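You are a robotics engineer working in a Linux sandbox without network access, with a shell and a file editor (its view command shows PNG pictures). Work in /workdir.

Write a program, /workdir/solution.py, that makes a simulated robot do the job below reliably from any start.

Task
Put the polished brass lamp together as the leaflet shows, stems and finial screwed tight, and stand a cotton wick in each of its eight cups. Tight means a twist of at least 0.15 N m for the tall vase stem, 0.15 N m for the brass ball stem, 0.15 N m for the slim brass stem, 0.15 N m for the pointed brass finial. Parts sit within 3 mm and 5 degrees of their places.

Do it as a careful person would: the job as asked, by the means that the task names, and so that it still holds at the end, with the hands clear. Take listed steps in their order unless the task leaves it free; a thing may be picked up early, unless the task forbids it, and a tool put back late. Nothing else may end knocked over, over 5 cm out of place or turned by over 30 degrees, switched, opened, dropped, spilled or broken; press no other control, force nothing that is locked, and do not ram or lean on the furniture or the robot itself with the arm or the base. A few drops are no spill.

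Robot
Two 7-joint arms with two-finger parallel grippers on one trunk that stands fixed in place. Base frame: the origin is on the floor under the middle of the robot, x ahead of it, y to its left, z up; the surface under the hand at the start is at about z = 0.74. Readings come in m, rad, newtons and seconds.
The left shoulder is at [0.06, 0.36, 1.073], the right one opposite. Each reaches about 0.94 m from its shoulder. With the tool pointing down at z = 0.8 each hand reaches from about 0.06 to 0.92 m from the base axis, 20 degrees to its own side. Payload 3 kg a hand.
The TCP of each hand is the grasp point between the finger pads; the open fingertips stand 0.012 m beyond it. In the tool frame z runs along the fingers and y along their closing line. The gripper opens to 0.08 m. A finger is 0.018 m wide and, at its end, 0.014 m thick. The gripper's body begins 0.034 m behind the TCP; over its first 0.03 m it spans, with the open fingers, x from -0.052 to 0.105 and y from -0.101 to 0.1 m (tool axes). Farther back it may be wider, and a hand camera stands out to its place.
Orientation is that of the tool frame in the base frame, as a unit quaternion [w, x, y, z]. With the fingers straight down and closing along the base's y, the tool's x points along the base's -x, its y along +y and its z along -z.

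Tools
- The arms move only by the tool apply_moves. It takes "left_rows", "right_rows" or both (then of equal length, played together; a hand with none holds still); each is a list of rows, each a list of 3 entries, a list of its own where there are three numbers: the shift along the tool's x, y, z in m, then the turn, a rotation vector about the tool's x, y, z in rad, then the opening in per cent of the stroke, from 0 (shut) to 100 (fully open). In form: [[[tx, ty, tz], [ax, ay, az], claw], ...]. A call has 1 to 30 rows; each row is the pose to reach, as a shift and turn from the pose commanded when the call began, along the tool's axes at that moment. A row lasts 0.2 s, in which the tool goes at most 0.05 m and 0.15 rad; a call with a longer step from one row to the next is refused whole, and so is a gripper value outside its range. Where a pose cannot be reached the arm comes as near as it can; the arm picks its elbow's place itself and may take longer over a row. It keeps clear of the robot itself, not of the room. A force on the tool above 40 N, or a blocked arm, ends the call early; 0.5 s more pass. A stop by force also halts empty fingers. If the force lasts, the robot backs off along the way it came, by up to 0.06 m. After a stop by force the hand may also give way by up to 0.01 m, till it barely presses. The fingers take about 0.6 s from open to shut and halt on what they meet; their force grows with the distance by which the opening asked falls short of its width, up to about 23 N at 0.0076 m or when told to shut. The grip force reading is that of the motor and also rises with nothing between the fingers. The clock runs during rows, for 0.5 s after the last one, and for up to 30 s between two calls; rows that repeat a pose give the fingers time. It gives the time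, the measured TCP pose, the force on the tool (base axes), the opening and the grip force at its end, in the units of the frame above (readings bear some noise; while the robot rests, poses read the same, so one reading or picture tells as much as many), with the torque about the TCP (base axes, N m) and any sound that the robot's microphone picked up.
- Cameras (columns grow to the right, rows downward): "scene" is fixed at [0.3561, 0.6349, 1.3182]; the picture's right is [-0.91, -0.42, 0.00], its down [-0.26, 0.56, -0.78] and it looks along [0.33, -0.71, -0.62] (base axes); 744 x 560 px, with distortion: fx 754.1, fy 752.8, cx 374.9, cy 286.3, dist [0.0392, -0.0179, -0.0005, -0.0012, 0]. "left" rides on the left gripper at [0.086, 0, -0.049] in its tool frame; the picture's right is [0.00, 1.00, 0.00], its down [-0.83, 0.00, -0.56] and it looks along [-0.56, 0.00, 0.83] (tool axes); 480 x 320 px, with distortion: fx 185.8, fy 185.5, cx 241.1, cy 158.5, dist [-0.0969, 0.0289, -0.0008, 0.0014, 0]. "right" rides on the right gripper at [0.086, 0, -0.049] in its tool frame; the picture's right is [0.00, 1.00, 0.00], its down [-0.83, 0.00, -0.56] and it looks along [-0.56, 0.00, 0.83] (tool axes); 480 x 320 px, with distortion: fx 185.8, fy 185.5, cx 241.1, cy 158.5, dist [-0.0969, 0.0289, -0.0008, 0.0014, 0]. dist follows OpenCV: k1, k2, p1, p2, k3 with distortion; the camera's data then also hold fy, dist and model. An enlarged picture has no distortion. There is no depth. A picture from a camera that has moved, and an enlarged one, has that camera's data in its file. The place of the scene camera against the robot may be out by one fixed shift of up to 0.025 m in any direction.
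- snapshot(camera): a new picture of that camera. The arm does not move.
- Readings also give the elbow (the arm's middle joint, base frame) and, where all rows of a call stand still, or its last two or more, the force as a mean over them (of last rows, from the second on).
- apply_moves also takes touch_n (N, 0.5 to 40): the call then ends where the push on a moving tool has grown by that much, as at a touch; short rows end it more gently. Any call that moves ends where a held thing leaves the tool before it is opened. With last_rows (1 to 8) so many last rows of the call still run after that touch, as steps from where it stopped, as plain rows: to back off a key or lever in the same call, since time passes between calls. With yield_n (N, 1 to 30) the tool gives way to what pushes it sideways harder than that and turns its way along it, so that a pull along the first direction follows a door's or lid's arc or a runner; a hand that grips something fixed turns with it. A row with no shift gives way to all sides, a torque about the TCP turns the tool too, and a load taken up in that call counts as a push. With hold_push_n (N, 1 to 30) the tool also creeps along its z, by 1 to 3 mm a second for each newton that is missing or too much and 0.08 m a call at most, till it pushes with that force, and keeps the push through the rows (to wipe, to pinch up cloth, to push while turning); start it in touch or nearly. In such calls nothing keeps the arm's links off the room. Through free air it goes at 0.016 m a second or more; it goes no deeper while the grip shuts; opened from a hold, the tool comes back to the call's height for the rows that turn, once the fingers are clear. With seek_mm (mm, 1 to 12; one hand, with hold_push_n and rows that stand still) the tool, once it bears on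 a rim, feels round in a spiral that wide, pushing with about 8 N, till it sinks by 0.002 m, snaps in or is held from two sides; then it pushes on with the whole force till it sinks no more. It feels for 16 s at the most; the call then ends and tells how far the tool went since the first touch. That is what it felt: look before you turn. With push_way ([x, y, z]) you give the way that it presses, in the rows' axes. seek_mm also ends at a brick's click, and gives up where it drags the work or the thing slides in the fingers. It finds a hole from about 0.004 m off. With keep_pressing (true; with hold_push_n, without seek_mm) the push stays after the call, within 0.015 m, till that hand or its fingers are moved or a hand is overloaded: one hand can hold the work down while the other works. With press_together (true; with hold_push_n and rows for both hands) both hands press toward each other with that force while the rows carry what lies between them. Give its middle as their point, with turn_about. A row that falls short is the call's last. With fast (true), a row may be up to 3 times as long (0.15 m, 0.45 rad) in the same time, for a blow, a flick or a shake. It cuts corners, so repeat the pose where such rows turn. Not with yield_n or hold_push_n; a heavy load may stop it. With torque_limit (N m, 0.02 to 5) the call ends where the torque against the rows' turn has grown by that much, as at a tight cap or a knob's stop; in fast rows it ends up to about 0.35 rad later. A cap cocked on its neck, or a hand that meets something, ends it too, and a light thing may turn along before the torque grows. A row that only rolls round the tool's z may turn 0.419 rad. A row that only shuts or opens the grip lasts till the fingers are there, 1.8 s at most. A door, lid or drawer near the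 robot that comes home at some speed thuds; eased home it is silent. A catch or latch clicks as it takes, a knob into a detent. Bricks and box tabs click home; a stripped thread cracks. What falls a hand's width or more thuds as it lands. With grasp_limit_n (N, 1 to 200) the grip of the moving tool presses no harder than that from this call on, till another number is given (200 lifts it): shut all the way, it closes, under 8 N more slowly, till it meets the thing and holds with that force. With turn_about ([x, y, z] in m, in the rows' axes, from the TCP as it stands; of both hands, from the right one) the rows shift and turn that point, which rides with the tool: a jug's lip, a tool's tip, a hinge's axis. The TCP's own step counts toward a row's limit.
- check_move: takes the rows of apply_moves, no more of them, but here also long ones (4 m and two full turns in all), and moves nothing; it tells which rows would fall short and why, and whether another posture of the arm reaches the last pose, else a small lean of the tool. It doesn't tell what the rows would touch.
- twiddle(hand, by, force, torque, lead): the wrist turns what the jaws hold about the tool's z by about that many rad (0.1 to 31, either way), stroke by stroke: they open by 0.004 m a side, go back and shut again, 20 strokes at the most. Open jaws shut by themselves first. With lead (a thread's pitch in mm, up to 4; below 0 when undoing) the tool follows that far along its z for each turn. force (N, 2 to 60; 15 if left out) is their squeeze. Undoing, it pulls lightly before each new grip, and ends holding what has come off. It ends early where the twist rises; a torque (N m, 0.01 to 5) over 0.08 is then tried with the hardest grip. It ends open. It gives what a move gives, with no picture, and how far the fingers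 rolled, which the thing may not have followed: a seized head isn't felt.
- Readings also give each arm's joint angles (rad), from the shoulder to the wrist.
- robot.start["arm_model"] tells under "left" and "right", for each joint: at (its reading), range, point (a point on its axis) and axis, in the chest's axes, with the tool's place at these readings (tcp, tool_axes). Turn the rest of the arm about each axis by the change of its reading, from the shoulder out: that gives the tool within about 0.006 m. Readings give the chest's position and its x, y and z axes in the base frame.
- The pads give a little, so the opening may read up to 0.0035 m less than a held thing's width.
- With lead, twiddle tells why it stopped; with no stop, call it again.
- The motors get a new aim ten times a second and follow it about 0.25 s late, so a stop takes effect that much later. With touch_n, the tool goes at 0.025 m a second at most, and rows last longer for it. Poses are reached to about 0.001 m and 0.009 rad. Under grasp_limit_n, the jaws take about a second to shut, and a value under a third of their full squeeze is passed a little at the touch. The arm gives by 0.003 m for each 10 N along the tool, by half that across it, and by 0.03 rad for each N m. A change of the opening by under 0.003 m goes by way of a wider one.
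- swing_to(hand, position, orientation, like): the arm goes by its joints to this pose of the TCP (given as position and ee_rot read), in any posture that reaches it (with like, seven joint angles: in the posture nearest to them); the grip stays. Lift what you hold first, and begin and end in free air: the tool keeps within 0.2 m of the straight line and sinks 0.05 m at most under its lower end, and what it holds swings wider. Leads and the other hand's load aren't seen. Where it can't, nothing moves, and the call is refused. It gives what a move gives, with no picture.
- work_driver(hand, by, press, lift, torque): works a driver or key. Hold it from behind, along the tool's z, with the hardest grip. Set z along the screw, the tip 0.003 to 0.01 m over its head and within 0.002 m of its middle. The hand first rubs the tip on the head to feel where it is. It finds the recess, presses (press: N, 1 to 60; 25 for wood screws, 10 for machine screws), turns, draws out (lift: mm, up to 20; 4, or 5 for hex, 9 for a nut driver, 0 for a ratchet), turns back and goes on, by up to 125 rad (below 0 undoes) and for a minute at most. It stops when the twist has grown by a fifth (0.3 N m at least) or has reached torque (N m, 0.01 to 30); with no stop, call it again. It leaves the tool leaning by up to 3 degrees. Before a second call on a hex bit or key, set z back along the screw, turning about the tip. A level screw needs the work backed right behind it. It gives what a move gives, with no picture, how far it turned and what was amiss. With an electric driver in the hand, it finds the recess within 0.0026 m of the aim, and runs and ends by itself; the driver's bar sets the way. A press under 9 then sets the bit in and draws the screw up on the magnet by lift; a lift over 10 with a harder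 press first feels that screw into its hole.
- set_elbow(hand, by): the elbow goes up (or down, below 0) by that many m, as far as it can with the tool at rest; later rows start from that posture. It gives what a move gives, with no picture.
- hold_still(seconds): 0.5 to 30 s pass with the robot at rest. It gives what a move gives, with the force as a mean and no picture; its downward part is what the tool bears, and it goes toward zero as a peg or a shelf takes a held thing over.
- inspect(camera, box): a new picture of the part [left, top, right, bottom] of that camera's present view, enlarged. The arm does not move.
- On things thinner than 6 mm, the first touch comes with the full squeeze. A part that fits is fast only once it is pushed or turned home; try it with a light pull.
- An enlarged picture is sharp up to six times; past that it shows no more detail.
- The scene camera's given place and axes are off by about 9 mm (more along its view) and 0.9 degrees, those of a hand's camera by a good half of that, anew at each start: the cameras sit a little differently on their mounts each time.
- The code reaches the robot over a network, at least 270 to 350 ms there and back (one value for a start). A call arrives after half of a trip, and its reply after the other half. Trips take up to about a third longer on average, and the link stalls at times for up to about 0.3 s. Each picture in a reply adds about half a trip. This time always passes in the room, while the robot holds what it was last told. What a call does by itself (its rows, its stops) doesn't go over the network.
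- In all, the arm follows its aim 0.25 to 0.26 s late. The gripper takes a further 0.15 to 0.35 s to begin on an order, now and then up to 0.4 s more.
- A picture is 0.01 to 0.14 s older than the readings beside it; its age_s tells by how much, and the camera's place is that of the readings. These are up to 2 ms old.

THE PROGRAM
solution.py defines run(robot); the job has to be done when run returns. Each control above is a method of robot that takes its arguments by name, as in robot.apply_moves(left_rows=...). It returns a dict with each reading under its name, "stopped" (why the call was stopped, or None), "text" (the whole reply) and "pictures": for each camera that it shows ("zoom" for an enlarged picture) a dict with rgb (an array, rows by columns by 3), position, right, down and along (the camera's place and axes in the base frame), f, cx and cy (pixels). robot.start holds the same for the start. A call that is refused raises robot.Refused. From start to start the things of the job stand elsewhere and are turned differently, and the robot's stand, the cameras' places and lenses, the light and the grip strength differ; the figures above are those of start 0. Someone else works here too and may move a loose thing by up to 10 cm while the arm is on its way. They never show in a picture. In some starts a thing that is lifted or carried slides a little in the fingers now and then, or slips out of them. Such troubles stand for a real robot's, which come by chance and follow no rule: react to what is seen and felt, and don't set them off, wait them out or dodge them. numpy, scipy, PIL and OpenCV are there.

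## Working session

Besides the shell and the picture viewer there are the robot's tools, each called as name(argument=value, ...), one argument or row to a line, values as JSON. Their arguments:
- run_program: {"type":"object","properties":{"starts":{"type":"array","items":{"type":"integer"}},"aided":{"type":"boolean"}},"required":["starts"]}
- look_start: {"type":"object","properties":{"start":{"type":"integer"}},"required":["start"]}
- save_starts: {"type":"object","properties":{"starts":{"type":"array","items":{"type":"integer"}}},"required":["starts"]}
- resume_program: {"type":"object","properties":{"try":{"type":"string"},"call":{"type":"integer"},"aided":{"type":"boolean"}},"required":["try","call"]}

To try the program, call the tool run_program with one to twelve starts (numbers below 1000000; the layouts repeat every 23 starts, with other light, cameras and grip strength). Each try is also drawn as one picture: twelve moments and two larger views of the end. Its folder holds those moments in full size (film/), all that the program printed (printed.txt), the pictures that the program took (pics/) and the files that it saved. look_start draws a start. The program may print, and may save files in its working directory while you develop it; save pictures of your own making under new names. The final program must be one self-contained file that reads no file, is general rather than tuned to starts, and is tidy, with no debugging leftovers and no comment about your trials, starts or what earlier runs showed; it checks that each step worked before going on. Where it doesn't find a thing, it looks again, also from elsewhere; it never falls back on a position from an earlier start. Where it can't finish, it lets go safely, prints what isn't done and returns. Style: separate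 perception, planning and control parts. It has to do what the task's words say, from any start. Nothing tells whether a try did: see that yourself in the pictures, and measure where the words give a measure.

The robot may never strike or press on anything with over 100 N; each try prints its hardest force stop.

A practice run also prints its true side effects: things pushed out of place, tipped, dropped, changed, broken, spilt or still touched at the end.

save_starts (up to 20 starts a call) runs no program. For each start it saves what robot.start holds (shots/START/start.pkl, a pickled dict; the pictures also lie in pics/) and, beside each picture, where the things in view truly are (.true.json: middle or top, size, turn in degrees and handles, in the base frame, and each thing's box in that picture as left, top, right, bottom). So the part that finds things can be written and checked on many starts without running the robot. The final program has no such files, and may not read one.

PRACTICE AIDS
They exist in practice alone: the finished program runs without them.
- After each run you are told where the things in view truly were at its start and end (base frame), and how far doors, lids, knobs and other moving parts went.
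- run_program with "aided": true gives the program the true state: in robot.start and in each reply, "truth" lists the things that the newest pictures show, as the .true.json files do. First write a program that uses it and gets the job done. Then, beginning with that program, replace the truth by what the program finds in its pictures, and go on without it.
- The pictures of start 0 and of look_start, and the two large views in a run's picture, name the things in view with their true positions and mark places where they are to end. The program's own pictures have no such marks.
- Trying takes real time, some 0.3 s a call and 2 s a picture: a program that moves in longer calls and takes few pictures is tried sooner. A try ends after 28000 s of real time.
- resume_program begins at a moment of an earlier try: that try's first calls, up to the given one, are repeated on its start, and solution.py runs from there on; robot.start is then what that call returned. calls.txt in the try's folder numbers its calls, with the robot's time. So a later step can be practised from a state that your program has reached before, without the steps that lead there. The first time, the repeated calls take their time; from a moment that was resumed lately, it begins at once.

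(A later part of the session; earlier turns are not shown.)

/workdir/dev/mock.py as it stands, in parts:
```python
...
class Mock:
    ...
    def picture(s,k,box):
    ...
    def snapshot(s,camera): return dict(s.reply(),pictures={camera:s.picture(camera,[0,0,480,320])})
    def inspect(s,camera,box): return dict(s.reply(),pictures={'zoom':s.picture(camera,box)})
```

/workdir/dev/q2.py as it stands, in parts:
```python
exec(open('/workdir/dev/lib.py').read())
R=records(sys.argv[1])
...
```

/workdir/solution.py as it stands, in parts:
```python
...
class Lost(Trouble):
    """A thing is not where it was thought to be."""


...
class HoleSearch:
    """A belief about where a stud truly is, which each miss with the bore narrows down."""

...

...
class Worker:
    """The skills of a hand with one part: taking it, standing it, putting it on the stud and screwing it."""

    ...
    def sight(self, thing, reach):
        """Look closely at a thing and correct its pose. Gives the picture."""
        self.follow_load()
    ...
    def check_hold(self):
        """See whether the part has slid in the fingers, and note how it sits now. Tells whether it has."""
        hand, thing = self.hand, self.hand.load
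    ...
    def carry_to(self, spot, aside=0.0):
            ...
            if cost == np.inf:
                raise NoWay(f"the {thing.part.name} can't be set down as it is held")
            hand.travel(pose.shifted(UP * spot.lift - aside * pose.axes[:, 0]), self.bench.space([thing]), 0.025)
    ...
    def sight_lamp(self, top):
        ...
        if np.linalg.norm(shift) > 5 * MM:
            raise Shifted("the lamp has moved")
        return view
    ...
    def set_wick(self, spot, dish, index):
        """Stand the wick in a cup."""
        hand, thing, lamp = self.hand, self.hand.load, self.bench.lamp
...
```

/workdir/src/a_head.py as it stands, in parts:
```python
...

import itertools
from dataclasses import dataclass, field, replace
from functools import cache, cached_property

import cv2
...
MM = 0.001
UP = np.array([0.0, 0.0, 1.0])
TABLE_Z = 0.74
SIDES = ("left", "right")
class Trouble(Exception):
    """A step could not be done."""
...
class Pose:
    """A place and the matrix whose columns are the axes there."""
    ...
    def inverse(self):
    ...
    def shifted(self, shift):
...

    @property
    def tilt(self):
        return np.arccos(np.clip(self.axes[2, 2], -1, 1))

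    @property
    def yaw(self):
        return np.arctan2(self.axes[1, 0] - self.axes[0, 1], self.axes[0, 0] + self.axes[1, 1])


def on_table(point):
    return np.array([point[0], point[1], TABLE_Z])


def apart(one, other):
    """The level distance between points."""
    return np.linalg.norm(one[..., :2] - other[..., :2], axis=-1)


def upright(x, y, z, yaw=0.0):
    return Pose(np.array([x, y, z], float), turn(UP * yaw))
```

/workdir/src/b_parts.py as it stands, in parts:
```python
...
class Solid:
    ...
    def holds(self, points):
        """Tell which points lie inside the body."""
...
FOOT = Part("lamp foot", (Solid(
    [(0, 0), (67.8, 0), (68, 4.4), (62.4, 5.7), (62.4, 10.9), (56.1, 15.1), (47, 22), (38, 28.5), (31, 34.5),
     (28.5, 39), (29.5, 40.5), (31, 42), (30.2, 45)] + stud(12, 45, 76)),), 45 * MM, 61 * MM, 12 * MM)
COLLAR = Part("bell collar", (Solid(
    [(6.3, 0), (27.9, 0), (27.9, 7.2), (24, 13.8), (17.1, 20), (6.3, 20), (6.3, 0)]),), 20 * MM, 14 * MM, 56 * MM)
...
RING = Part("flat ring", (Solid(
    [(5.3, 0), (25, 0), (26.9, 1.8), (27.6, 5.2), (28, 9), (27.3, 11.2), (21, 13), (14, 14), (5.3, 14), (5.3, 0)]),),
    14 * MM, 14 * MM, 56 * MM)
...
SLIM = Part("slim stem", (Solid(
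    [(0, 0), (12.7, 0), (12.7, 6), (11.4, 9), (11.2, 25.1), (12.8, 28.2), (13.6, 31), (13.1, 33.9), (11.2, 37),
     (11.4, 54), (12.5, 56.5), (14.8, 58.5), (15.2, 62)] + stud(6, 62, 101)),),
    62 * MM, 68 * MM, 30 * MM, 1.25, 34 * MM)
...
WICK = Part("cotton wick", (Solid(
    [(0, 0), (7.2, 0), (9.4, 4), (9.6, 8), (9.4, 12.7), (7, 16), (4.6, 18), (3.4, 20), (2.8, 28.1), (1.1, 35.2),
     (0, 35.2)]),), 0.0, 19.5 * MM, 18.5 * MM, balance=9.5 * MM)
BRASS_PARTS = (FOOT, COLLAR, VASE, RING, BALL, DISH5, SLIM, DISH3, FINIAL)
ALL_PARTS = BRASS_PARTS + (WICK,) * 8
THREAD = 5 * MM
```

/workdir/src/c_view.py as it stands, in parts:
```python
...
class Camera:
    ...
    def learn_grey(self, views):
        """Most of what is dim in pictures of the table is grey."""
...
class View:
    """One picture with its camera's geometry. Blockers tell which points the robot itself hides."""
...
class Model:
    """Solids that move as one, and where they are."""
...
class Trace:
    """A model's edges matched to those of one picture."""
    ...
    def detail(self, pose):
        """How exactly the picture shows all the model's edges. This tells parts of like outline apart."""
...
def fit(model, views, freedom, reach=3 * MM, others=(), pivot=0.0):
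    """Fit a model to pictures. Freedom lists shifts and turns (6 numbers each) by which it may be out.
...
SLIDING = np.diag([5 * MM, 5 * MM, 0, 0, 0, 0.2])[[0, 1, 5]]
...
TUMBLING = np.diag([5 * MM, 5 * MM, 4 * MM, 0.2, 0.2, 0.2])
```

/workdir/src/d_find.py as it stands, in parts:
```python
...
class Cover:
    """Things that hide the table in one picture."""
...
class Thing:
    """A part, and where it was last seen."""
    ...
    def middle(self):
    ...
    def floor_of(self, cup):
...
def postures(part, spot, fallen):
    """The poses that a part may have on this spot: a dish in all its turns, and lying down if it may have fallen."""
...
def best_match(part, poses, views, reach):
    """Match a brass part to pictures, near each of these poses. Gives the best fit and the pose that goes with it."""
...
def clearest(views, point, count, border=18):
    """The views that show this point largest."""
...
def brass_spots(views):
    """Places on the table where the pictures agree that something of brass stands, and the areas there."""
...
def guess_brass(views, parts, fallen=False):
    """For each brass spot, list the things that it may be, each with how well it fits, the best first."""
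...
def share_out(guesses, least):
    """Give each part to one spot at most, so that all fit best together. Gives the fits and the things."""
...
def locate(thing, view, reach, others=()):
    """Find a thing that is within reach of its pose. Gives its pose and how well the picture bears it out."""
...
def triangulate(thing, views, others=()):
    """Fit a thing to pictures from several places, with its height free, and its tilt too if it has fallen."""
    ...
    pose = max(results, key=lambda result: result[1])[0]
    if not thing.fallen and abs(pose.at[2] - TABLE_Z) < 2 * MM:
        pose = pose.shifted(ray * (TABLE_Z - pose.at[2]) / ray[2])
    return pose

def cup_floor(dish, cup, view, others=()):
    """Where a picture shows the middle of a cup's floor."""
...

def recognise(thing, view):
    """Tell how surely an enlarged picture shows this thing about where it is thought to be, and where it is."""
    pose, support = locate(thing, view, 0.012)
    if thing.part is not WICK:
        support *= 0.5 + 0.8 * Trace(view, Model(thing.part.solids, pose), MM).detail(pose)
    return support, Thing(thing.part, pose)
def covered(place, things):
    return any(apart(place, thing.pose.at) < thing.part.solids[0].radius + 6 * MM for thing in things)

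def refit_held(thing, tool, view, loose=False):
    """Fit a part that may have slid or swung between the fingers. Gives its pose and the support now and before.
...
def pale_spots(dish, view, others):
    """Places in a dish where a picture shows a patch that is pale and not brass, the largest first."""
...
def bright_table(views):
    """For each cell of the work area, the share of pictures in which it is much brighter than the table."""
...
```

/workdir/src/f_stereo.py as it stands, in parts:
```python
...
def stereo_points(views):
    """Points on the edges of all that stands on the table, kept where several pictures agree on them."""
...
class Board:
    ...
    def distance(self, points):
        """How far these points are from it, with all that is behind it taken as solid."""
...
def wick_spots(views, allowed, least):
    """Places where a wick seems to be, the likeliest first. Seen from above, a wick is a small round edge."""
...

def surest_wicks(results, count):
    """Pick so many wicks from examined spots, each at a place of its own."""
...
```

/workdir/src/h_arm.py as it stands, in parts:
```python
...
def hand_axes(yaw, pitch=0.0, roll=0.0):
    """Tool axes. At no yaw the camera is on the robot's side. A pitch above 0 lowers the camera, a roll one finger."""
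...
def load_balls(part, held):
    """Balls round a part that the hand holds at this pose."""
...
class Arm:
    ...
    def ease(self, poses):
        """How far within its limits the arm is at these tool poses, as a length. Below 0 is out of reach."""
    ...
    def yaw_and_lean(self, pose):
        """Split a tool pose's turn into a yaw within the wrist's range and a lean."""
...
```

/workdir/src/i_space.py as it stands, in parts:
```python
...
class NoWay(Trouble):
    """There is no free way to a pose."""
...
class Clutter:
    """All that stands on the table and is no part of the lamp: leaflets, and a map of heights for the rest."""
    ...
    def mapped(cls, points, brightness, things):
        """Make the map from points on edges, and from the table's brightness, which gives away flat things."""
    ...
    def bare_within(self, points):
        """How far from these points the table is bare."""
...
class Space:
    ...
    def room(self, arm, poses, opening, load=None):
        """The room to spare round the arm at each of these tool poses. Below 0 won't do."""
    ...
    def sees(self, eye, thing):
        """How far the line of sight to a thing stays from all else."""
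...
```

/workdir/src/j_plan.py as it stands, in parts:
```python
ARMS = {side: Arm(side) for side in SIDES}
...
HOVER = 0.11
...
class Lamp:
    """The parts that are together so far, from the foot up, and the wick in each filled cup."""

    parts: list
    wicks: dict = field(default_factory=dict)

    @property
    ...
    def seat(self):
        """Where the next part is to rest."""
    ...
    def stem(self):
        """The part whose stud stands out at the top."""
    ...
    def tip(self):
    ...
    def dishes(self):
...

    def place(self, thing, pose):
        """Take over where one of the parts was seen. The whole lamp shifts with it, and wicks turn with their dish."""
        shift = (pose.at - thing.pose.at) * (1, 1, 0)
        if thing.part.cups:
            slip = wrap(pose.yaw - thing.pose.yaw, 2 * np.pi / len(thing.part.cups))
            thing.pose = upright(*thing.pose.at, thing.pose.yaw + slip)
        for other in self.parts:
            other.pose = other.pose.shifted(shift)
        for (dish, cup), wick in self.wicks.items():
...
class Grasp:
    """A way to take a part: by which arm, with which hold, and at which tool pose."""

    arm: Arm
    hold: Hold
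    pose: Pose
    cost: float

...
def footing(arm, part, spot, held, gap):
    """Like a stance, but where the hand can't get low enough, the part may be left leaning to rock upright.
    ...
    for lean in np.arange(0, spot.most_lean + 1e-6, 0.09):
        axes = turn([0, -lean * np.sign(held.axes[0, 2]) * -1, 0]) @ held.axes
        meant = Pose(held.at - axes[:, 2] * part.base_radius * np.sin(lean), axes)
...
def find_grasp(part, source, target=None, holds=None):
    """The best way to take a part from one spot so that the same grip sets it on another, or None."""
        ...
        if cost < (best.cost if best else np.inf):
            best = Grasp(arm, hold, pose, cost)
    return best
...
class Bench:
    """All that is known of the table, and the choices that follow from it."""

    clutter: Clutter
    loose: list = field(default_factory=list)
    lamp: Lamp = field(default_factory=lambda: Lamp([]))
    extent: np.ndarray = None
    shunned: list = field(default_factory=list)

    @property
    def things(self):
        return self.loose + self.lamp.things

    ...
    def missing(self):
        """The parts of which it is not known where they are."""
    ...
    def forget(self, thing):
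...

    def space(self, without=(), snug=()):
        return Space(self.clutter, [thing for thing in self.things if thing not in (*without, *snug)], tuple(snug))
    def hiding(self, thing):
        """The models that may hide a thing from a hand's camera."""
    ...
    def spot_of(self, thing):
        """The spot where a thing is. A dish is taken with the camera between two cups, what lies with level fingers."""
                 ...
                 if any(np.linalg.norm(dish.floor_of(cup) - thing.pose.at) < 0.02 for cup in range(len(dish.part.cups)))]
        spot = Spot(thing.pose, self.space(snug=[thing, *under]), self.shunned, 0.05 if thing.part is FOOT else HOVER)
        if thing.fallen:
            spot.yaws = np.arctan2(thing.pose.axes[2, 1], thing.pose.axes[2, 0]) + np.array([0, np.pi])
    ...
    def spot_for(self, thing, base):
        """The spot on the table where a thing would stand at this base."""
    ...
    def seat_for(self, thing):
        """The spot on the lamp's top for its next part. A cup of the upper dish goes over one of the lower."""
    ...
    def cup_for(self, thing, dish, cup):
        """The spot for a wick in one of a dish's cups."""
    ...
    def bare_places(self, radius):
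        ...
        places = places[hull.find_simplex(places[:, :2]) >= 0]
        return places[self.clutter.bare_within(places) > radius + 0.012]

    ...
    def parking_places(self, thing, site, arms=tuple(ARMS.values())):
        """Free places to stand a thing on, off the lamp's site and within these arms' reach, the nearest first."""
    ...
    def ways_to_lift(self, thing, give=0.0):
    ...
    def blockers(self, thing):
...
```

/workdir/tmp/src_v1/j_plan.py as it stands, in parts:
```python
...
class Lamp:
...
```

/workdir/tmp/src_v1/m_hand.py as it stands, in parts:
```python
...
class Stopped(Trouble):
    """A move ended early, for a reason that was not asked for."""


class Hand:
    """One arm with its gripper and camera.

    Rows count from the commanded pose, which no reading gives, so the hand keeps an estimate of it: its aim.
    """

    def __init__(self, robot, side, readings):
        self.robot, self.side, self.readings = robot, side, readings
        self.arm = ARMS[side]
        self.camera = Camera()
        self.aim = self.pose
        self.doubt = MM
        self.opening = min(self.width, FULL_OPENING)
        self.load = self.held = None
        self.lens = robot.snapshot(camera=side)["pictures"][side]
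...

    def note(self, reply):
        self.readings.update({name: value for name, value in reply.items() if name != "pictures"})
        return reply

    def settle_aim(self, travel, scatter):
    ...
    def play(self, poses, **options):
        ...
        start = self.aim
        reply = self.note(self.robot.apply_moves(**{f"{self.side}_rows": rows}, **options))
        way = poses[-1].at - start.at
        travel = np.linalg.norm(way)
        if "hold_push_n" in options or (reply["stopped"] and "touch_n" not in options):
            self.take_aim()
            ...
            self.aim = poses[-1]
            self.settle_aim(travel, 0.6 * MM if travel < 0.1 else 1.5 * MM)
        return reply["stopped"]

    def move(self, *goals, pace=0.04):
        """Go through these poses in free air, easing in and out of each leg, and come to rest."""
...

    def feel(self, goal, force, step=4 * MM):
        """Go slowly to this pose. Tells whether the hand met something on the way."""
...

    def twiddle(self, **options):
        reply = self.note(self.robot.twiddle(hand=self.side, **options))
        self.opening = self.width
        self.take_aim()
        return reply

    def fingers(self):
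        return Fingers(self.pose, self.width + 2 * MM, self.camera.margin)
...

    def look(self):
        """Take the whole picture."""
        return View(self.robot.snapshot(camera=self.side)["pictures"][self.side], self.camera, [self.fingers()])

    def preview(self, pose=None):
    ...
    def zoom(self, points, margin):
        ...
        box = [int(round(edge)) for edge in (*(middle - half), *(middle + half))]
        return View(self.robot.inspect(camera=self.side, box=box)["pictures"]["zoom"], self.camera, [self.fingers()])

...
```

```bash
cd /workdir && python - <<'EOF'
import re
def sub(path, old, new, count=1):
    s=open(path).read()
    assert old in s, (path, old)
    open(path,'w').write(s.replace(old,new,count))

sub('src/j_plan.py', "-lean * np.sign(held.axes[0, 2]) * -1", "lean * np.sign(held.axes[0, 2])")
sub('src/j_plan.py', '''    """A way to take a part: by which arm, with which hold, and at which tool pose."""

    arm: Arm
    hold: Hold
    pose: Pose
    cost: float''', '''    """A way to take a part: by which arm, with which hold, at which tool pose, and from how far above it."""

    arm: Arm
    hold: Hold
    pose: Pose
    lift: float
    cost: float''')
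sub('src/j_plan.py', "Grasp(arm, hold, pose, cost)", "Grasp(arm, hold, pose, source.lift, cost)")
sub('src/j_plan.py', "self.shunned, 0.05 if thing.part is FOOT else HOVER)\n        if thing.fallen", "self.shunned, 0.06 if under else HOVER)\n        if thing.fallen")
sub('src/d_find.py', '''    if not thing.fallen and abs(pose.at[2] - TABLE_Z) < 2 * MM:
        pose = pose.shifted(ray * (TABLE_Z - pose.at[2]) / ray[2])
    return pose''', '''    rise = pose.at[2] - thing.pose.at[2]
    return pose.shifted(-ray * rise / ray[2]) if abs(rise) < 2 * MM and not thing.fallen else pose''')
sub('src/d_find.py', '''def recognise(thing, view):''', '''def lean_of(thing, view, others=()):
    """How far a picture shows a thing to lean."""
    return fit(thing.model, [view], TUMBLING[[0, 1, 3, 4]], 2 * MM, others, thing.part.balance)[0].tilt


def recognise(thing, view):''')

s=open('src/m_hand.py').read()
s=s.replace('''    """A move ended early, for a reason that was not asked for."""

''','''    """A move ended early, for a reason that was not asked for."""


class Shifted(Trouble):
    """A thing was found off its place, so that the plan for it no longer holds."""


class Lost(Trouble):
    """It is no longer known where a thing is."""

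    def __init__(self, thing, reason):
        super().__init__(f"the {thing.part.name} {reason}")
        self.thing = thing

''')
s=s.replace('''    Rows count from the commanded pose, which no reading gives, so the hand keeps an estimate of it: its aim.
''','''    Rows count from the commanded pose, which no reading gives, so the hand keeps an estimate of it: its aim.
    Its load is the thing that it holds. Its entry is the pose from which it last went down to work.
''')
s=s.replace("self.load = self.held = None","self.load = self.hold = self.entry = None")
s=s.replace('''    def note(self, reply):
        self.readings.update({name: value for name, value in reply.items() if name != "pictures"})
        return reply
''','''    @property
    def held(self):
        """The load's pose in the tool's frame."""
        return self.hold.after

    def read(self, reply):
        self.readings.update({name: value for name, value in reply.items() if name != "pictures"})
        return reply

    def take_up(self, thing, hold, held):
        self.load, self.hold = thing, replace(hold, after=held)
        thing.pose = self.pose @ held

    def follow_load(self, stopped):
        """Keep the load's pose in step with the hand, as long as it is still there."""
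        thing = self.load
        thing.pose = self.pose @ self.held
        if "left the tool" in stopped or (self.width < MM and not self.hold.thin):
            self.load, thing.pose = None, upright(*on_table(thing.middle), thing.pose.yaw)
            self.take_aim()
            raise Lost(thing, "has slipped out of the fingers")
''')
s=s.replace("self.note(","self.read(")
s=s.replace('''            self.settle_aim(travel, 0.6 * MM if travel < 0.1 else 1.5 * MM)
        return reply["stopped"]''','''            self.settle_aim(travel, 0.6 * MM if travel < 0.1 else 1.5 * MM)
        if self.load:
            self.follow_load(reply["stopped"] or "")
        return reply["stopped"]''')
s=s.replace('''if "hold_push_n" in options or (reply["stopped"] and "touch_n" not in options):''','''if reply["stopped"] and "as much as was asked" not in reply["stopped"]:''')
s=s.replace('''    def feel(self, goal, force, step=4 * MM):''','''    def enter(self, entry, space, pace=0.04):
        """Go to a pose from which the hand is to go down among things."""
        self.travel(entry, space, pace)
        self.entry = entry

    def withdraw(self, pace=0.015):
        """Rise straight to the height from which the hand went down."""
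        if self.entry and self.entry.at[2] > self.aim.at[2] + 2 * MM:
            self.move(self.aim.shifted(UP * (self.entry.at[2] - self.aim.at[2])), pace=pace)
        self.entry = None

    def feel(self, goal, force, step=4 * MM):''')
s=s.replace('''    def look(self):
        """Take the whole picture."""
        return View(self.robot.snapshot(camera=self.side)["pictures"][self.side], self.camera, [self.fingers()])
''','''    def view_of(self, picture):
        view = View(picture, self.camera, [self.fingers()])
        if self.load:
            self.load.pose = self.tool_in(view) @ self.held
        return view

    def look(self):
        """Take the whole picture."""
        view = self.view_of(self.robot.snapshot(camera=self.side)["pictures"][self.side])
        view.blockers += [Cover(view, [self.load])] if self.load else []
        return view
''')
s=s.replace('''return View(self.robot.inspect(camera=self.side, box=box)["pictures"]["zoom"], self.camera, [self.fingers()])''','''return self.view_of(self.robot.inspect(camera=self.side, box=box)["pictures"]["zoom"])''')
s=s.replace('''    def twiddle(self, **options):
        reply = self.read(self.robot.twiddle(hand=self.side, **options))
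        self.opening = self.width
        self.take_aim()
        return reply
''','''    def twiddle(self, **options):
        """Turn what is between the fingers. Gives how far they rolled, and whether the twist rose as asked."""
        reply = self.read(self.robot.twiddle(hand=self.side, **options))
        self.opening = self.width
        self.take_aim()
        return abs(reply.get("fingers rolled", 0.0)), "torque asked" in (reply["stopped"] or "")
''')
open('src/m_hand.py','w').write(s)
EOF
cat > src/p_scout.py <<'EOF'


class Scout:
    """Takes the hands' cameras round the table and keeps the bench up to date. One hand rests while the other works."""

    def __init__(self, hands, bench):
        self.hands, self.bench = hands, bench

    def rest(self, hand):
        if np.linalg.norm(hand.aim.at - hand.arm.rest.at) > 0.01:
            hand.travel(hand.arm.rest, self.bench.space([hand.load]))

    def call(self, arm):
        """Send the other hand to its rest, and give this arm's hand."""
        for hand in self.hands.values():
            if hand.arm is not arm:
                self.rest(hand)
        return self.hands[arm.side]

    def open_stops(self, stops):
        """Those pairs of an arm and a tool pose at which there is room for the hand and its load."""
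        def free(arm, pose):
            hand = self.hands[arm.side]
            load = load_balls(hand.load.part, hand.held) if hand.load else None
            return self.bench.space([hand.load]).room(arm, [pose], FULL_OPENING, load)[0] > 0.01

        return [(arm, pose) for arm, pose in stops if arm.ease([pose])[0] > 0 and free(arm, pose)]

    def go_to(self, arm, pose):
        """Bring a camera to a tool pose. Gives the hand, or None if there is no way."""
        hand = self.call(arm)
        hand.opening = hand.opening if hand.load else FULL_OPENING
        try:
            hand.travel(pose, self.bench.space([hand.load]))
        except NoWay:
            return None
        return hand

    def visit(self, stops):
        """Go to each of these pairs of an arm and a tool pose that can be got to, and yield the hand there."""
        return filter(None, itertools.starmap(self.go_to, self.open_stops(stops)))

    def sweep(self, stops):
        return [hand.look() for hand in self.visit(stops)]

    def calibrate_from_afar(self, things):
        """Learn the cameras' mounts from enlarged pictures of the largest parts."""
        marks = sorted((thing for thing in things if thing.part not in (COLLAR, RING)),
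                       key=lambda thing: -thing.part.radius)
        sightings = []
        for hand in self.visit([(arm, pose) for arm in list(ARMS.values())[::-1] for pose in calibration_posts(arm)]):
            view = hand.preview()
            seen = [mark for mark in marks if clearest([view], mark.pose.at, 1, 30)
                    and np.linalg.norm(mark.pose.at - view.pose.at) < 0.56]
            sightings += [(hand.zoom_on([mark], 0.02), mark) for mark in seen[:2]]
        calibrate(sightings)

    def examine(self, guesses, stops):
        """Take an enlarged picture of each spot from the post that shows it best, and test what it may be."""
        space, stops = self.bench.space(), self.open_stops(stops)
        previews = [self.hands[arm.side].preview(pose) for arm, pose in stops]
        rounds = {}
        for things in guesses if stops else ():
            costs = [np.linalg.norm(view.pose.at - things[0].middle)
                     + 30 * max(0.012 - space.sees(view.pose.at, things[0]), 0)
                     + (not clearest([view], things[0].pose.at, 1)) for view in previews]
            rounds.setdefault(int(np.argmin(costs)), []).append(things)
        results = []
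        for number in sorted(rounds):
            hand = self.go_to(*stops[number])
            for things in rounds[number] if hand else ():
                view = hand.zoom_on(things, 0.02)
                results.append([recognise(thing, view, self.bench.hiding(thing)) for thing in things])
        return results

    def examine_wicks(self, spots, stops, fallen):
        """Add those of the missing wicks to the bench that are at these spots."""
        count = self.bench.missing.count(WICK)
        guesses = [[Thing(WICK, pose) for pose in postures(WICK, spot, fallen)] for spot in spots]
        known = [thing for thing in self.bench.things if thing.part is WICK]
        self.bench.loose += surest_wicks(self.examine(guesses, stops), known)[:count]

    def search(self, stops, fallen, views=None):
        """Look from these posts for the missing parts, on the table where no known thing stands."""
        bench, views = self.bench, views or self.sweep(stops)
        for view in views:
            view.blockers += [*bench.clutter.boards, Cover(view, bench.things)]

        def allowed(spot):
            return not covered(spot, bench.things) and all(board.distance(spot) > 0 for board in bench.clutter.boards)

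        kinds = [part for part in BRASS_PARTS if part in bench.missing]
        guesses = [[thing for score, thing in options[:3] if score > options[0][0] - 0.2]
                   for options in guess_brass(views, kinds, fallen) if allowed(options[0][1].pose.at)]
        bench.loose += [thing for _, thing in share_out(self.examine(guesses, stops), 0.45)]
        count = bench.missing.count(WICK)
        spots = wick_spots(views, allowed, 0.15 if fallen else 0.4) if count else []
        for batch in (spots[:count], spots[count:count + 6]):
            if WICK in bench.missing:
                self.examine_wicks(batch, stops, fallen)

    def search_dishes(self):
        """Look for missing wicks in the dishes, which they may have fallen into."""
        for dish in [thing for thing in self.bench.things if thing.part.cups]:
            for stop in self.bench.vantages(dish, 3):
                for hand in self.visit([stop] * (WICK in self.bench.missing)):
                    others = [thing for thing in self.bench.things if thing.part is WICK]
                    self.examine_wicks(pale_spots(dish, hand.zoom_on([dish], 0.01), others), [stop], True)

    def search_on(self, place, fallen):
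        """Look for the missing parts from the posts near a place, and then from others till all are found."""
        near = sorted(self.open_stops(all_posts()), key=lambda stop: apart(stop[1].at, place))[:8]
        self.search(sorted(near, key=lambda stop: stop[0].side), fallen)
        for yaw, offset in ((-0.7, 0.05), (0.7, -0.03)):
            if self.bench.missing:
                self.search(all_posts(yaw, offset), fallen)
            if WICK in self.bench.missing and yaw < 0:
                self.search_dishes()

    def survey(self):
        """Calibrate the cameras, map the clutter and find all parts."""
        bench, stops = self.bench, all_posts()
        for hand in self.hands.values():
            hand.move(Pose(on_table(hand.aim.at) + UP * (hand.arm.rest.at[2] - TABLE_Z), hand.aim.axes))
        views = self.sweep(stops)
        for hand in self.hands.values():
            hand.camera.learn_grey([view for view in views if view.camera is hand.camera])
        self.calibrate_from_afar([thing for _, thing in share_out(guess_brass(views, BRASS_PARTS), 0.5)])
        points, brightness = stereo_points(views), bright_table(views)
        bench.clutter = Clutter.mapped(points[points[:, 2] > TABLE_Z + 0.115], brightness, [])
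        self.search(stops, False, views)
        for yaw, offset in ((-0.7, 0.05), (0.7, -0.03)):
            if bench.missing:
                self.search(all_posts(yaw, offset), False)
        if FOOT in bench.missing:
            raise Trouble("the lamp foot was not found")
        bench.clutter = Clutter.mapped(points, brightness, bench.loose)
        bench.extent = np.array([thing.pose.at[:2] for thing in bench.loose])
        bench.lamp.parts = [thing for thing in bench.loose if thing.part is FOOT]
        bench.forget(bench.lamp.parts[0])

    def confirm(self, thing):
        """Look at a thing from up to two sides. Tells whether it is about where it was thought to be, and notes where."""
        for hand in self.visit(self.bench.vantages(thing, 2)):
            pose, support = locate(thing, hand.zoom_on([thing], 0.025), 0.02, self.bench.hiding(thing))
            note("confirm", thing, pose, support)
            if support > 0.55:
                self.bench.place(thing, pose)
                return True
        return False

    def find_lamp(self):
        """Find the lamp anew. It is the largest brass thing that is not known to be something else."""
        foot = self.bench.lamp.parts[0]
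        for yaw, offset in ((0.0, 0.0), (-0.7, 0.05)):
            views = self.sweep(all_posts(yaw, offset))
            for view in views:
                view.blockers += [*self.bench.clutter.boards, Cover(view, self.bench.loose)]
            for spot, _ in sorted(brass_spots(views), key=lambda found: -found[1])[:2]:
                nearest = sorted(views, key=lambda view: apart(view.pose.at, spot))[:5]
                self.bench.place(foot, best_match(FOOT, [Pose(spot)], nearest, 0.03)[1])
                if self.confirm(foot):
                    return
        raise Lost(foot, "was not found again")

    def find_again(self, thing):
        """Find a thing that is not where it was. What is thought to be on the lamp stays so unless it turns up elsewhere."""
        bench, lamp = self.bench, self.bench.lamp
        if thing in lamp.things and not self.confirm(lamp.parts[0]):
            self.find_lamp()
        if thing is lamp.parts[0] or self.confirm(thing) or thing in lamp.parts[:-1]:
            return
        before = Lamp(list(lamp.parts), dict(lamp.wicks))
        lamp.parts = [other for other in lamp.parts if other is not thing]
        bench.forget(thing)
        count = bench.missing.count(thing.part)
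        self.search_on(thing.pose.at, True)
        if bench.missing.count(thing.part) == count:
            lamp.parts, lamp.wicks = before.parts, before.wicks
EOF
cat > src/r_work.py <<'EOF'


class HoleSearch:
    """A belief about where a stud truly is, which each miss with the bore narrows down."""

    def __init__(self, centre, capture):
        steps = np.arange(-3.4, 3.41, 0.2) * MM
        offsets = np.array([(x, y, 0) for x in steps for y in steps])
        spread = np.linalg.norm(offsets, axis=1)
        self.places, self.capture = centre + offsets, capture
        self.belief = np.exp(-0.5 * (spread / (0.7 * MM)) ** 2) + 0.03 * np.exp(-0.5 * (spread / (1.6 * MM)) ** 2)

    def catches(self, aims):
        return np.exp(-(apart(aims[..., None, :], self.places) / self.capture) ** 3)

    def best(self):
        return self.places[(self.catches(self.places) @ self.belief).argmax()]

    def missed(self, aim):
        self.belief *= 1 - 0.85 * self.catches(aim)


class Worker:
    """The skills of a hand with one part: taking it, standing it, putting it on the stud and screwing it."""

    TWISTS = (0.25, 0.21, 0.18, 0.16)

    def __init__(self, hand, bench):
        self.hand, self.bench = hand, bench
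        self.hold_seen = True

    def sight(self, thing, reach):
        """Look closely at a thing and correct its pose. Gives the picture."""
        view = self.hand.zoom_on([thing], reach + 5 * MM)
        pose, support = locate(thing, view, reach, self.bench.hiding(thing))
        note("sight", thing, pose, support)
        if support < 0.45:
            raise Lost(thing, "is not where it was")
        self.bench.place(thing, pose)
        return view

    def take(self, thing, grasp):
        """Pick up a thing, looking at it again on the way down."""
        hand, hold, planned = self.hand, grasp.hold, replace(thing)

        def over(height):
            if np.linalg.norm(thing.ends - planned.ends, axis=1).max() > 5 * MM:
                raise Shifted(f"the {thing.part.name} is off the place that was planned for")
            return grasp.pose.shifted(thing.middle - planned.middle + UP * height)

        def descend(height):
            if hand.feel(over(height), 6) and hand.pose.at[2] > over(height + 3 * MM).at[2]:
                self.bench.shunned.append((hand.arm, grasp.pose))
                raise Lost(thing, "could not be got at")

        hand.opening = hold.gap
        hand.enter(over(grasp.lift), self.bench.space())
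        views = [self.sight(thing, 0.02)]
        descend(0.036)
        views.append(self.sight(thing, 6 * MM))
        thing.pose = triangulate(thing, views, self.bench.hiding(thing))
        note("both", thing, thing.pose)
        descend(0.0)
        hand.grip(0, grasp_limit_n=8 if thing.part is WICK else 200)
        if not -4.5 * MM < hand.width - hold.width < 5 * MM:
            hand.grip(hold.gap)
            self.bench.shunned.append((hand.arm, grasp.pose))
            raise Lost(thing, "did not come between the fingers")
        hand.take_up(thing, hold, hold.after if hold.thin and not thing.fallen else self.measure_hold(thing))
        note("held", thing, hand.held)
        hand.move(hand.aim.shifted(UP * 0.008), pace=0.004)
        hand.withdraw(0.02)

    def measure_hold(self, thing):
        """The pose in the tool's frame of a thing that is gripped but still rests where it was."""
        view = self.hand.zoom_on([thing], 6 * MM)
        pose, support = fit(thing.model, [view], SLIDING, 2.5 * MM, self.bench.hiding(thing), thing.part.balance)
        note("gripped", thing, pose, support)
        return self.hand.tool_in(view).inverse() @ (pose if support > 0.35 else thing.pose)

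    def check_hold(self):
        """See whether the part has slid in the fingers, and note how it sits now. Tells whether it has."""
        hand, thing = self.hand, self.hand.load
        view = hand.zoom_on([thing], 0.012)
        pose, support, before = refit_held(thing, hand.tool_in(view), view, hand.hold.thin)
        shift = np.linalg.norm(Thing(thing.part, pose).ends - thing.ends, axis=1).max()
        note("hold", thing, pose, support, before, shift, hand.tool_in(view).inverse() @ pose)
        self.hold_seen = max(support, before) > 0.3
        slid = self.hold_seen and shift > 0.7 * MM and support > before + 0.1
        if slid:
            hand.take_up(thing, hand.hold, hand.tool_in(view).inverse() @ pose)
        return slid

    def carry_to(self, spot, aside=0.0):
        """Carry the part to over a spot. Gives the tool pose that sets it there."""
        hand, thing = self.hand, self.hand.load
        slid = self.check_hold() if hand.hold.thin else False
        for _ in range(4):
            pose = footing(hand.arm, thing.part, spot, hand.held, hand.hold.gap)[1]
            if pose is None:
                raise NoWay(f"the {thing.part.name} can't be set down as it is held")
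            hand.enter(pose.shifted(UP * spot.lift - aside * pose.axes[:, 0]), self.bench.space([thing]), 0.025)
            slid = self.check_hold()
            if not slid:
                return pose
        raise Trouble(f"the {thing.part.name} keeps sliding in the fingers")

    def carry_to_lamp(self, spot, top, aside=0.0):
        """Carry the part to over a spot on this part of the lamp. Gives its yaw there, and a picture of the lamp."""
        yaw = (self.carry_to(spot, aside) @ self.hand.held).yaw
        if not self.hold_seen:
            raise Trouble(f"the {self.hand.load.part.name} can't be made out in the fingers")
        before = top.pose.at
        view = self.sight(top, 8 * MM)
        if apart(top.pose.at, before) > 6 * MM:
            raise Shifted("the lamp has moved")
        return yaw, view

    def tool_for(self, base, yaw):
        return upright(*base, yaw) @ self.hand.held.inverse()

    def lower(self, height, force, step):
        """Lower the part's base to this height. Tells whether it met something on the way."""
        return self.hand.feel(self.hand.aim.shifted(UP * (height - self.hand.load.pose.at[2])), force, step)

    def let_go(self):
        hand = self.hand
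        hand.load = None
        hand.grip(hand.hold.gap)

    def stand(self, spot):
        """Set the part down on the table. A wick is too light and soft to be felt landing."""
        hand, thing = self.hand, self.hand.load
        pose = self.carry_to(spot)
        light = thing.part is WICK and self.hold_seen
        hand.move(pose.shifted(UP * 0.045), pace=0.02)
        if hand.feel(pose.shifted(UP * 0.007), 4) and self.hold_seen and hand.pose.at[2] > pose.at[2] + 0.01:
            self.bench.taken.append(spot.pose.at)
            raise Trouble(f"something stands where the {thing.part.name} was to go")
        if self.hold_seen or hand.pose.at[2] < pose.at[2] + 0.01:
            hand.feel(pose.shifted(UP * (0.3 * MM if light else -5 * MM)), 3 if light else 4, 1.2 * MM)
        self.let_go()
        thing.pose = upright(*spot.pose.at, thing.pose.yaw)
        hand.withdraw()
        self.sight(thing, 0.012)

    def stud_place(self, view):
        """Where the tip of the lamp's stud is. A loose part round it may be off its middle."""
        lamp = self.bench.lamp
        if lamp.stem is not lamp.parts[-1]:
            pose, _ = fit(lamp.stem.model, [view], SLIDING[:2] * 0.06, MM, self.bench.hiding(lamp.stem))
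            lamp.place(lamp.stem, pose)
        return lamp.tip

    def find_stud(self, tip, yaw):
        """Dab the part lightly on the stud's tip till its bore goes over it."""
        hand, thing = self.hand, self.hand.load
        search = HoleSearch(tip, 0.3 * self.bench.lamp.stem.part.solids[0].outline[-3, 0])
        hand.move(self.tool_for(tip + UP * 0.025, yaw), pace=0.015)
        self.check_hold()
        for attempt in range(30):
            hand.move(self.tool_for(search.best() + UP * 3.5 * MM, yaw), pace=0.008)
            blocked = self.lower(tip[2] - 4 * MM, 2.5, 0.8 * MM)
            note("peck", blocked, thing.pose.at - tip)
            if not blocked or thing.pose.at[2] < tip[2] - 2.7 * MM:
                return
            search.missed(thing.pose.at)
            hand.move(hand.aim.shifted(UP * 4 * MM), pace=0.004)
            if attempt % 3 == 0:
                self.check_hold()
        raise Trouble(f"the {thing.part.name} does not go over the stud")

    def thread_on(self, spot):
        """Lower the part over the lamp's stud till it rests on the part below, or on its thread."""
        thing, lamp = self.hand.load, self.bench.lamp
        yaw, view = self.carry_to_lamp(spot, lamp.parts[-1], 0.03 if thing.part.cups else 0.0)
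        self.find_stud(self.stud_place(view), yaw)
        rest = lamp.seat[2] + TURNS * thing.part.lead * MM
        for force in (5, 8):
            self.lower(rest - 2.5 * MM, force, 2 * MM)
            note("rest", thing.pose.at - lamp.tip, thing.pose.at[2] - rest)
            if thing.pose.at[2] < rest + 2.5 * MM:
                return
        raise Trouble(f"the {thing.part.name} sticks on the stud")

    def centre_on(self, thing, turns):
        """Set the open hand upright round a part on the stud that has so many turns to go."""
        hand = self.hand
        axes = hand_axes(hand.arm.yaw_and_lean(hand.aim)[0])
        height = thing.part.grip_height + max(turns, 0) * thing.part.lead * MM
        hand.feel(Pose(self.bench.lamp.seat + UP * height, axes), 6, 1.5 * MM)

    def screw(self, thing):
        """Run a part down its thread and tighten it as far as the fingers can. Tells whether that is tight."""
        hand, lead, rolled = self.hand, thing.part.lead, 0.0
        for by in (14, 9, 9, 14):
            self.centre_on(thing, TURNS - rolled / (2 * np.pi))
            more, seated = hand.twiddle(by=by, torque=self.TWISTS[-2], lead=lead)
            rolled += more
            if seated and rolled < 12:
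                self.centre_on(thing, TURNS - rolled / (2 * np.pi))
                hand.twiddle(by=-rolled - 1, force=60, lead=-lead)
                hand.grip(hand.hold.gap)
                rolled, seated = 0.0, False
            elif seated:
                break
        for twist in self.TWISTS:
            if seated and twist <= self.TWISTS[-2]:
                break
            self.centre_on(thing, 0)
            if hand.twiddle(by=1, torque=twist, lead=lead)[1]:
                return rolled > 12
        return seated

    def mount(self, spot):
        """Put the part on the lamp, screw it tight if it has a thread, and see that it sits there."""
        hand, thing, lamp = self.hand, self.hand.load, self.bench.lamp
        self.thread_on(spot)
        self.let_go()
        thing.pose = upright(*lamp.seat, thing.pose.yaw)
        try:
            if thing.part.lead and self.screw(thing):
                lamp.tight.add(thing.part)
        finally:
            self.bench.forget(thing)
            lamp.parts.append(thing)
        note("mounted", thing)
        hand.withdraw()
        self.sight(thing, 4 * MM)

    def set_wick(self, spot, dish, cup):
        """Stand the wick in a cup."""
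        hand, wick = self.hand, self.hand.load
        yaw, _ = self.carry_to_lamp(spot, dish)
        hand.move(self.tool_for(dish.floor_of(cup) + UP * 0.02, yaw), pace=0.015)
        self.check_hold()
        floor = cup_floor(dish, cup, hand.zoom(dish.floor_of(cup), 0.022), self.bench.hiding(dish))
        note("floor", floor - dish.floor_of(cup))
        correction = np.zeros(3)
        for _ in range(5):
            hand.move(*(self.tool_for(floor + correction + UP * height, yaw) for height in (0.013, 0.008)), pace=0.008)
            error = (wick.pose.at - floor) * (1, 1, 0)
            if np.linalg.norm(error) < 0.8 * MM:
                break
            correction -= 0.5 * error
        self.lower(floor[2] + 0.8 * MM, 3, 1.5 * MM)
        note("cup", wick.pose.at - floor)
        if wick.pose.at[2] > floor[2] + 4 * MM:
            raise Trouble("the wick does not go into its cup")
        self.let_go()
        wick.pose = Pose(floor)
        self.bench.forget(wick)
        self.bench.lamp.wicks[dish, cup] = wick
        hand.withdraw()

    def wick_astray(self, dish, cup, tolerance):
        """Look at the wick in a cup. Tells whether it leans or is off the cup's middle."""
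        wick = self.bench.lamp.wicks[dish, cup]
        view = self.sight(wick, 6 * MM)
        offset = apart(wick.pose.at, cup_floor(dish, cup, view, self.bench.hiding(dish)))
        lean = lean_of(wick, view, self.bench.hiding(wick))
        note("wick", offset, lean)
        return offset > tolerance or lean > 0.1
EOF
cat > src/s_job.py <<'EOF'


# --------------------------------------------------------------------------
# The job
# --------------------------------------------------------------------------

class Hopeless(Trouble):
    """There is no use in trying again."""


class Job:
    """Chooses the next step from what is known of the table, and deals with steps that go wrong."""

    PATIENCE = 30

    def __init__(self, robot):
        self.robot = robot
        readings = dict(robot.start)
        self.hands = {side: Hand(robot, side, readings) for side in SIDES}
        self.bench = Bench(Clutter())
        self.scout = Scout(self.hands, self.bench)
        self.site = self.origin = None
        self.vetted, self.lost, self.unchecked = set(), [], []
        self.tries = Counter()

    @property
    def foot(self):
        return self.bench.lamp.parts[0]

    @property
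    def planned_lamp(self):
        return self.bench.lamp if self.site is self.origin else Lamp([Thing(FOOT, Pose(self.site))])

    def worker(self, arm):
        return Worker(self.scout.call(arm), self.bench)

    def choose_site(self):
        """Choose where to build. Once a part is on the foot, the lamp stays where it is."""
        self.site = self.origin = self.foot.pose.at
        site = self.bench.choose_site()
        if len(self.bench.lamp.parts) == 1 and apart(site, self.origin) > 5 * MM and self.tries[self.foot] < 4:
            self.site = site
        self.vetted.clear()

    def shift(self, thing, grasp, target):
        note("SHIFT", thing, grasp.arm.side, grasp.hold.pitch, grasp.hold.width, grasp.cost, target.pose.at)
        self.tries[thing] += 1
        worker = self.worker(grasp.arm)
        worker.take(thing, grasp)
        worker.stand(target)

    def settle_foot(self):
        """Carry the foot to the site, or else build where it stands."""
        bench, target = self.bench, self.bench.spot_for(self.foot, self.site)
        free = all(apart(thing.middle, self.site) > FOOT.radius + thing.part.radius + 4 * MM for thing in bench.loose)
        grasp = find_grasp(FOOT, bench.spot_of(self.foot), target) if free and self.tries[self.foot] < 4 else None
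        if grasp:
            self.shift(self.foot, grasp, target)
        else:
            self.vetted.clear()
        self.site = self.origin = self.foot.pose.at

    def relocate(self, thing, urgent):
        """Move a thing to a handy place, or first a neighbour that is in the way. Tells whether there was a way."""
        bench, lamp = self.bench, self.planned_lamp

        def handy(place, moved=thing):
            return bench.handy(moved, lamp, place) and (moved is thing or apart(place, thing.middle) > 0.18)

        options = [(thing, handy, 0.0)]
        if not bench.ways_to_lift(thing)[1]:
            options += [(other, partial(handy, moved=other), 0.0) for other in bench.blockers(thing)]
        options += [(thing, handy, give) for give in (5 * MM, 0.01)]
        if urgent or thing.fallen:
            options += [(thing, lambda place: apart(place, thing.pose.at) > 0.05, give) for give in (0.0, 0.01, 0.016)]
        for moved, suits, give in options:
            plan = bench.plan_shift(moved, self.site, suits, give) if self.tries[moved] < 6 else None
            if plan:
                self.shift(moved, *plan)
                return True
        return False

    def vet(self, thing):
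        """Move a thing now if it would be hard to take when its turn comes."""
        if self.bench.handy(thing, self.planned_lamp) or self.tries[thing] >= 3 or not self.relocate(thing, False):
            self.vetted.add(thing)

    def park(self, hand):
        """Stand what a hand holds on a free place."""
        bench, thing = self.bench, hand.load
        worker = self.worker(hand.arm)
        worker.check_hold()
        for place in bench.parking_places(thing, self.site, [hand.arm]):
            spot = bench.spot_for(thing, place)
            if footing(hand.arm, thing.part, spot, hand.held, hand.hold.gap)[1]:
                self.vetted.discard(thing)
                return worker.stand(spot)
        raise Hopeless(f"there is no place to stand the {thing.part.name} on")

    def add_part(self, part):
        bench = self.bench
        thing = next((thing for thing in bench.loose if thing.part is part), None)
        if thing is None:
            raise Hopeless(f"the {part.name} was not found")
        target = bench.seat_for(thing)
        grasp = None if thing.fallen else find_grasp(part, bench.spot_of(thing), target)
        if grasp:
            note("PART", thing, grasp.arm.side, grasp.cost)
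            worker = self.worker(grasp.arm)
            worker.take(thing, grasp)
            self.unchecked = bench.lamp.dishes[-1:] + list(bench.lamp.wicks) * (part is SLIM) if part.lead else []
            worker.mount(target)
        elif not self.relocate(thing, True):
            raise Hopeless(f"the {part.name} can't be got at")

    def add_wick(self, dish, cup):
        """Fill a cup with the nearest wick that can be brought there. One that is astray in it is set right."""
        bench, floor = self.bench, dish.floor_of(cup)
        wicks = sorted((thing for thing in bench.loose if thing.part is WICK),
                       key=lambda wick: np.linalg.norm(wick.middle - floor))
        wicks = [wick for wick in wicks[:1] if np.linalg.norm(wick.middle - floor) < 0.035] or wicks
        for wick in wicks:
            target = bench.cup_for(wick, dish, cup)
            grasp = None if wick.fallen else find_grasp(WICK, bench.spot_of(wick), target)
            if grasp:
                note("WICK", wick, grasp.arm.side, grasp.hold.pitch, grasp.cost)
                worker = self.worker(grasp.arm)
                worker.take(wick, grasp)
                self.tries[dish, cup] += 1
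                worker.set_wick(target, dish, cup)
                if len(bench.lamp.wicks) == ALL_PARTS.count(WICK):
                    self.unchecked = bench.lamp.dishes + list(bench.lamp.wicks)
                if worker.wick_astray(dish, cup, 2 * MM):
                    self.redo(dish, cup)
                return
        if not any(self.relocate(wick, True) for wick in wicks):
            self.tries[dish, cup] = self.PATIENCE

    def redo(self, dish, cup):
        """Have a wick that is astray in its cup set anew, if a hand can get at it."""
        bench, wick = self.bench, self.bench.lamp.wicks[dish, cup]
        if self.tries[dish, cup] < 3 and find_grasp(WICK, bench.spot_of(wick), bench.cup_for(wick, dish, cup)):
            bench.forget(wick)
            bench.loose.append(wick)
            self.vetted.add(wick)

    def check(self, item):
        """Look at a dish of the lamp, or at the wick in one of its cups."""
        lamp = self.bench.lamp
        if item in lamp.parts and not self.scout.confirm(item):
            raise Lost(item, "can't be made out")
        if item in lamp.wicks:
            wick, seen = lamp.wicks[item], False
            for hand in self.scout.visit(self.bench.vantages(wick, 3)):
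                with suppress(Lost):
                    if not Worker(hand, self.bench).wick_astray(*item, 3 * MM):
                        return
                    seen = True
            if not seen:
                raise Lost(wick, "can't be made out in its cup")
            self.redo(*item)

    def step(self):
        """Take the next step. Tells whether there was one."""
        bench, lamp = self.bench, self.bench.lamp
        laden = [hand for hand in self.hands.values() if hand.load]
        unvetted = [thing for thing in bench.loose if thing not in self.vetted]
        cups = [cup for cup in lamp.empty_cups if self.tries[cup] < 6]
        if self.lost:
            self.scout.find_again(self.lost.pop())
        elif laden:
            self.park(laden[0])
        elif self.origin is None or apart(self.foot.pose.at, self.origin) > 0.02:
            self.choose_site()
        elif unvetted:
            self.vet(min(unvetted, key=lambda thing: apart(thing.pose.at, self.site)))
        elif self.site is not self.origin:
            self.settle_foot()
        elif cups:
            self.add_wick(*cups[0])
        elif self.unchecked:
            self.check(self.unchecked.pop(0))
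        elif len(lamp.parts) < len(BRASS_PARTS):
            self.add_part(BRASS_PARTS[len(lamp.parts)])
        else:
            return False
        return True

    def recover(self, trouble):
        """Back out of a step that went wrong."""
        note("TROUBLE", type(trouble).__name__, trouble)
        if isinstance(trouble, Lost):
            self.lost.append(trouble.thing)
        for hand in self.hands.values():
            if isinstance(trouble, (NoWay, Stopped, self.robot.Refused)) and hand.goal:
                self.bench.shunned.append((hand.arm, hand.goal))
            try:
                hand.withdraw()
            except Lost as slip:
                self.lost.append(slip.thing)

    def build(self):
        for _ in range(self.PATIENCE):
            try:
                while self.step():
                    pass
                return
            except Hopeless:
                raise
            except (Trouble, self.robot.Refused) as trouble:
                self.recover(trouble)
        raise Hopeless("too many steps went wrong")

    def stand_clear(self):
        """Put down what is still held, and take both hands away."""
        for hand in self.hands.values():
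            with suppress(Trouble, self.robot.Refused):
                hand.withdraw()
                if hand.load:
                    self.park(hand)
            with suppress(Trouble, self.robot.Refused):
                hand.withdraw()
                self.scout.rest(hand)

    def undone(self):
        """List what is not done."""
        lamp = self.bench.lamp
        faults = [f"the {part.name} is not on the lamp" for part in BRASS_PARTS[max(len(lamp.parts), 1):]]
        faults += [f"the {thing.part.name} is not known to be tight" for thing in lamp.parts
                   if thing.part.lead and thing.part not in lamp.tight]
        empty = ALL_PARTS.count(WICK) - len(lamp.wicks)
        return faults + [f"{empty} of the cups have no wick"] * (empty > 0)


def run(robot):
    job = Job(robot)
    try:
        job.scout.survey()
        job.build()
    except (Trouble, robot.Refused) as trouble:
        print(f"Stopped: {trouble}.")
    job.stand_clear()
    faults = job.undone()
    print(f"Not done: {'; '.join(faults)}." if faults else "The lamp is together and has a wick in each cup.")
EOF
python - <<'EOF'
import os
os.chdir('/workdir')
def sub(path, old, new, count=1):
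    s=open(path).read()
    assert old in s, (path, old)
    open(path,'w').write(s.replace(old,new,count))
sub('src/a_head.py',"import itertools\nfrom dataclasses","import itertools\nfrom collections import Counter\nfrom contextlib import suppress\nfrom dataclasses")
sub('src/a_head.py',"import cache, cached_property","import cache, cached_property, partial")
sub('src/b_parts.py',"THREAD = 5 * MM","TURNS = 3")
sub('src/d_find.py','''def recognise(thing, view):''','''def recognise(thing, view, others=()):''')
sub('src/d_find.py','''locate(thing, view, 0.012)''','''locate(thing, view, 0.012, others)''')
sub('src/d_find.py','''Trace(view, Model(thing.part.solids, pose), MM).detail(pose)''','''Trace(view, Model(thing.part.solids, pose), MM, others).detail(pose)''')
sub('src/d_find.py','''    return any(apart(place, thing.pose.at) < thing.part.solids[0].radius + 6 * MM for thing in things)''','''    """Tell whether one of these things stands on this place of the table."""
    return any(apart(place, thing.pose.at) < thing.part.solids[0].radius + 6 * MM
               for thing in things if thing.pose.at[2] < TABLE_Z + 0.02)''')
s=open('src/f_stereo.py').read()
i=s.index('def surest_wicks')
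s=s[:i]+'''def surest_wicks(results, known):
    """Pick the wicks from examined spots, the surest first, each at a place of its own."""
    wicks = list(known)
    for support, thing in sorted((option for options in results for option in options), key=lambda option: -option[0]):
        if support > 0.58 and all(np.linalg.norm(thing.middle - other.middle) > 0.017 for other in wicks):
            wicks.append(thing)
    return wicks[len(known):]
'''
open('src/f_stereo.py','w').write(s)
sub('src/j_plan.py','''    """The parts that are together so far, from the foot up, and the wick in each filled cup."""

    parts: list
    wicks: dict = field(default_factory=dict)
''','''    """The parts that are together so far, from the foot up, the wick in each filled cup, and which parts are tight."""

    parts: list
    wicks: dict = field(default_factory=dict)
    tight: set = field(default_factory=set)
''')
sub('src/j_plan.py','''    """All that is known of the table, and the choices that follow from it."""
''','''    """All that is known of the table, and the choices that follow from it.

    The extent is where the parts stood at first. Taken are places that seemed free and were not.
    """
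''')
sub('src/j_plan.py','''    shunned: list = field(default_factory=list)

    @property
    def things''','''    shunned: list = field(default_factory=list)
    taken: list = field(default_factory=list)

    @property
    def things''')
sub('src/j_plan.py','''    def space(self, without''','''    def place(self, thing, pose):
        """Take over where a thing was seen."""
        if thing in self.lamp.parts:
            self.lamp.place(thing, pose)
        else:
            thing.pose = pose

    def space(self, without''')
sub('src/j_plan.py','''        return places[self.clutter.bare_within(places) > radius + 0.012]''','''        for place in self.taken:
            places = places[apart(places, place) > radius + 0.06]
        return places[self.clutter.bare_within(places) > radius + 0.012]''')
sub('src/m_hand.py','''self.load = self.hold = self.entry = None''','''self.load = self.hold = self.entry = None''')
EOF
grep -n "hand.goal\|shunned" src/*.py
```

```text
src/j_plan.py:73:    shunned: list
src/j_plan.py:166:    for other, pose in spot.shunned:
src/j_plan.py:213:    shunned: list = field(default_factory=list)
src/j_plan.py:252:        spot = Spot(thing.pose, self.space(snug=[thing, *under]), self.shunned, 0.06 if under else HOVER)
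src/j_plan.py:263:        return Spot(Pose(base), self.space([thing], [Thing(part, Pose(base))]), self.shunned,
src/j_plan.py:272:        return Spot(Pose(seat), space, self.shunned, self.lamp.tip[2] - seat[2] + 0.04, yaws, 0.0,
src/j_plan.py:278:        return Spot(pose, self.space([thing], [dish, Thing(WICK, pose)]), self.shunned, 0.05, most_pitch=0.8)
src/r_work.py:53:                self.bench.shunned.append((hand.arm, grasp.pose))
src/r_work.py:67:            self.bench.shunned.append((hand.arm, grasp.pose))
src/s_job.py:195:            if isinstance(trouble, (NoWay, Stopped, self.robot.Refused)) and hand.goal:
src/s_job.py:196:                self.bench.shunned.append((hand.arm, hand.goal))
```

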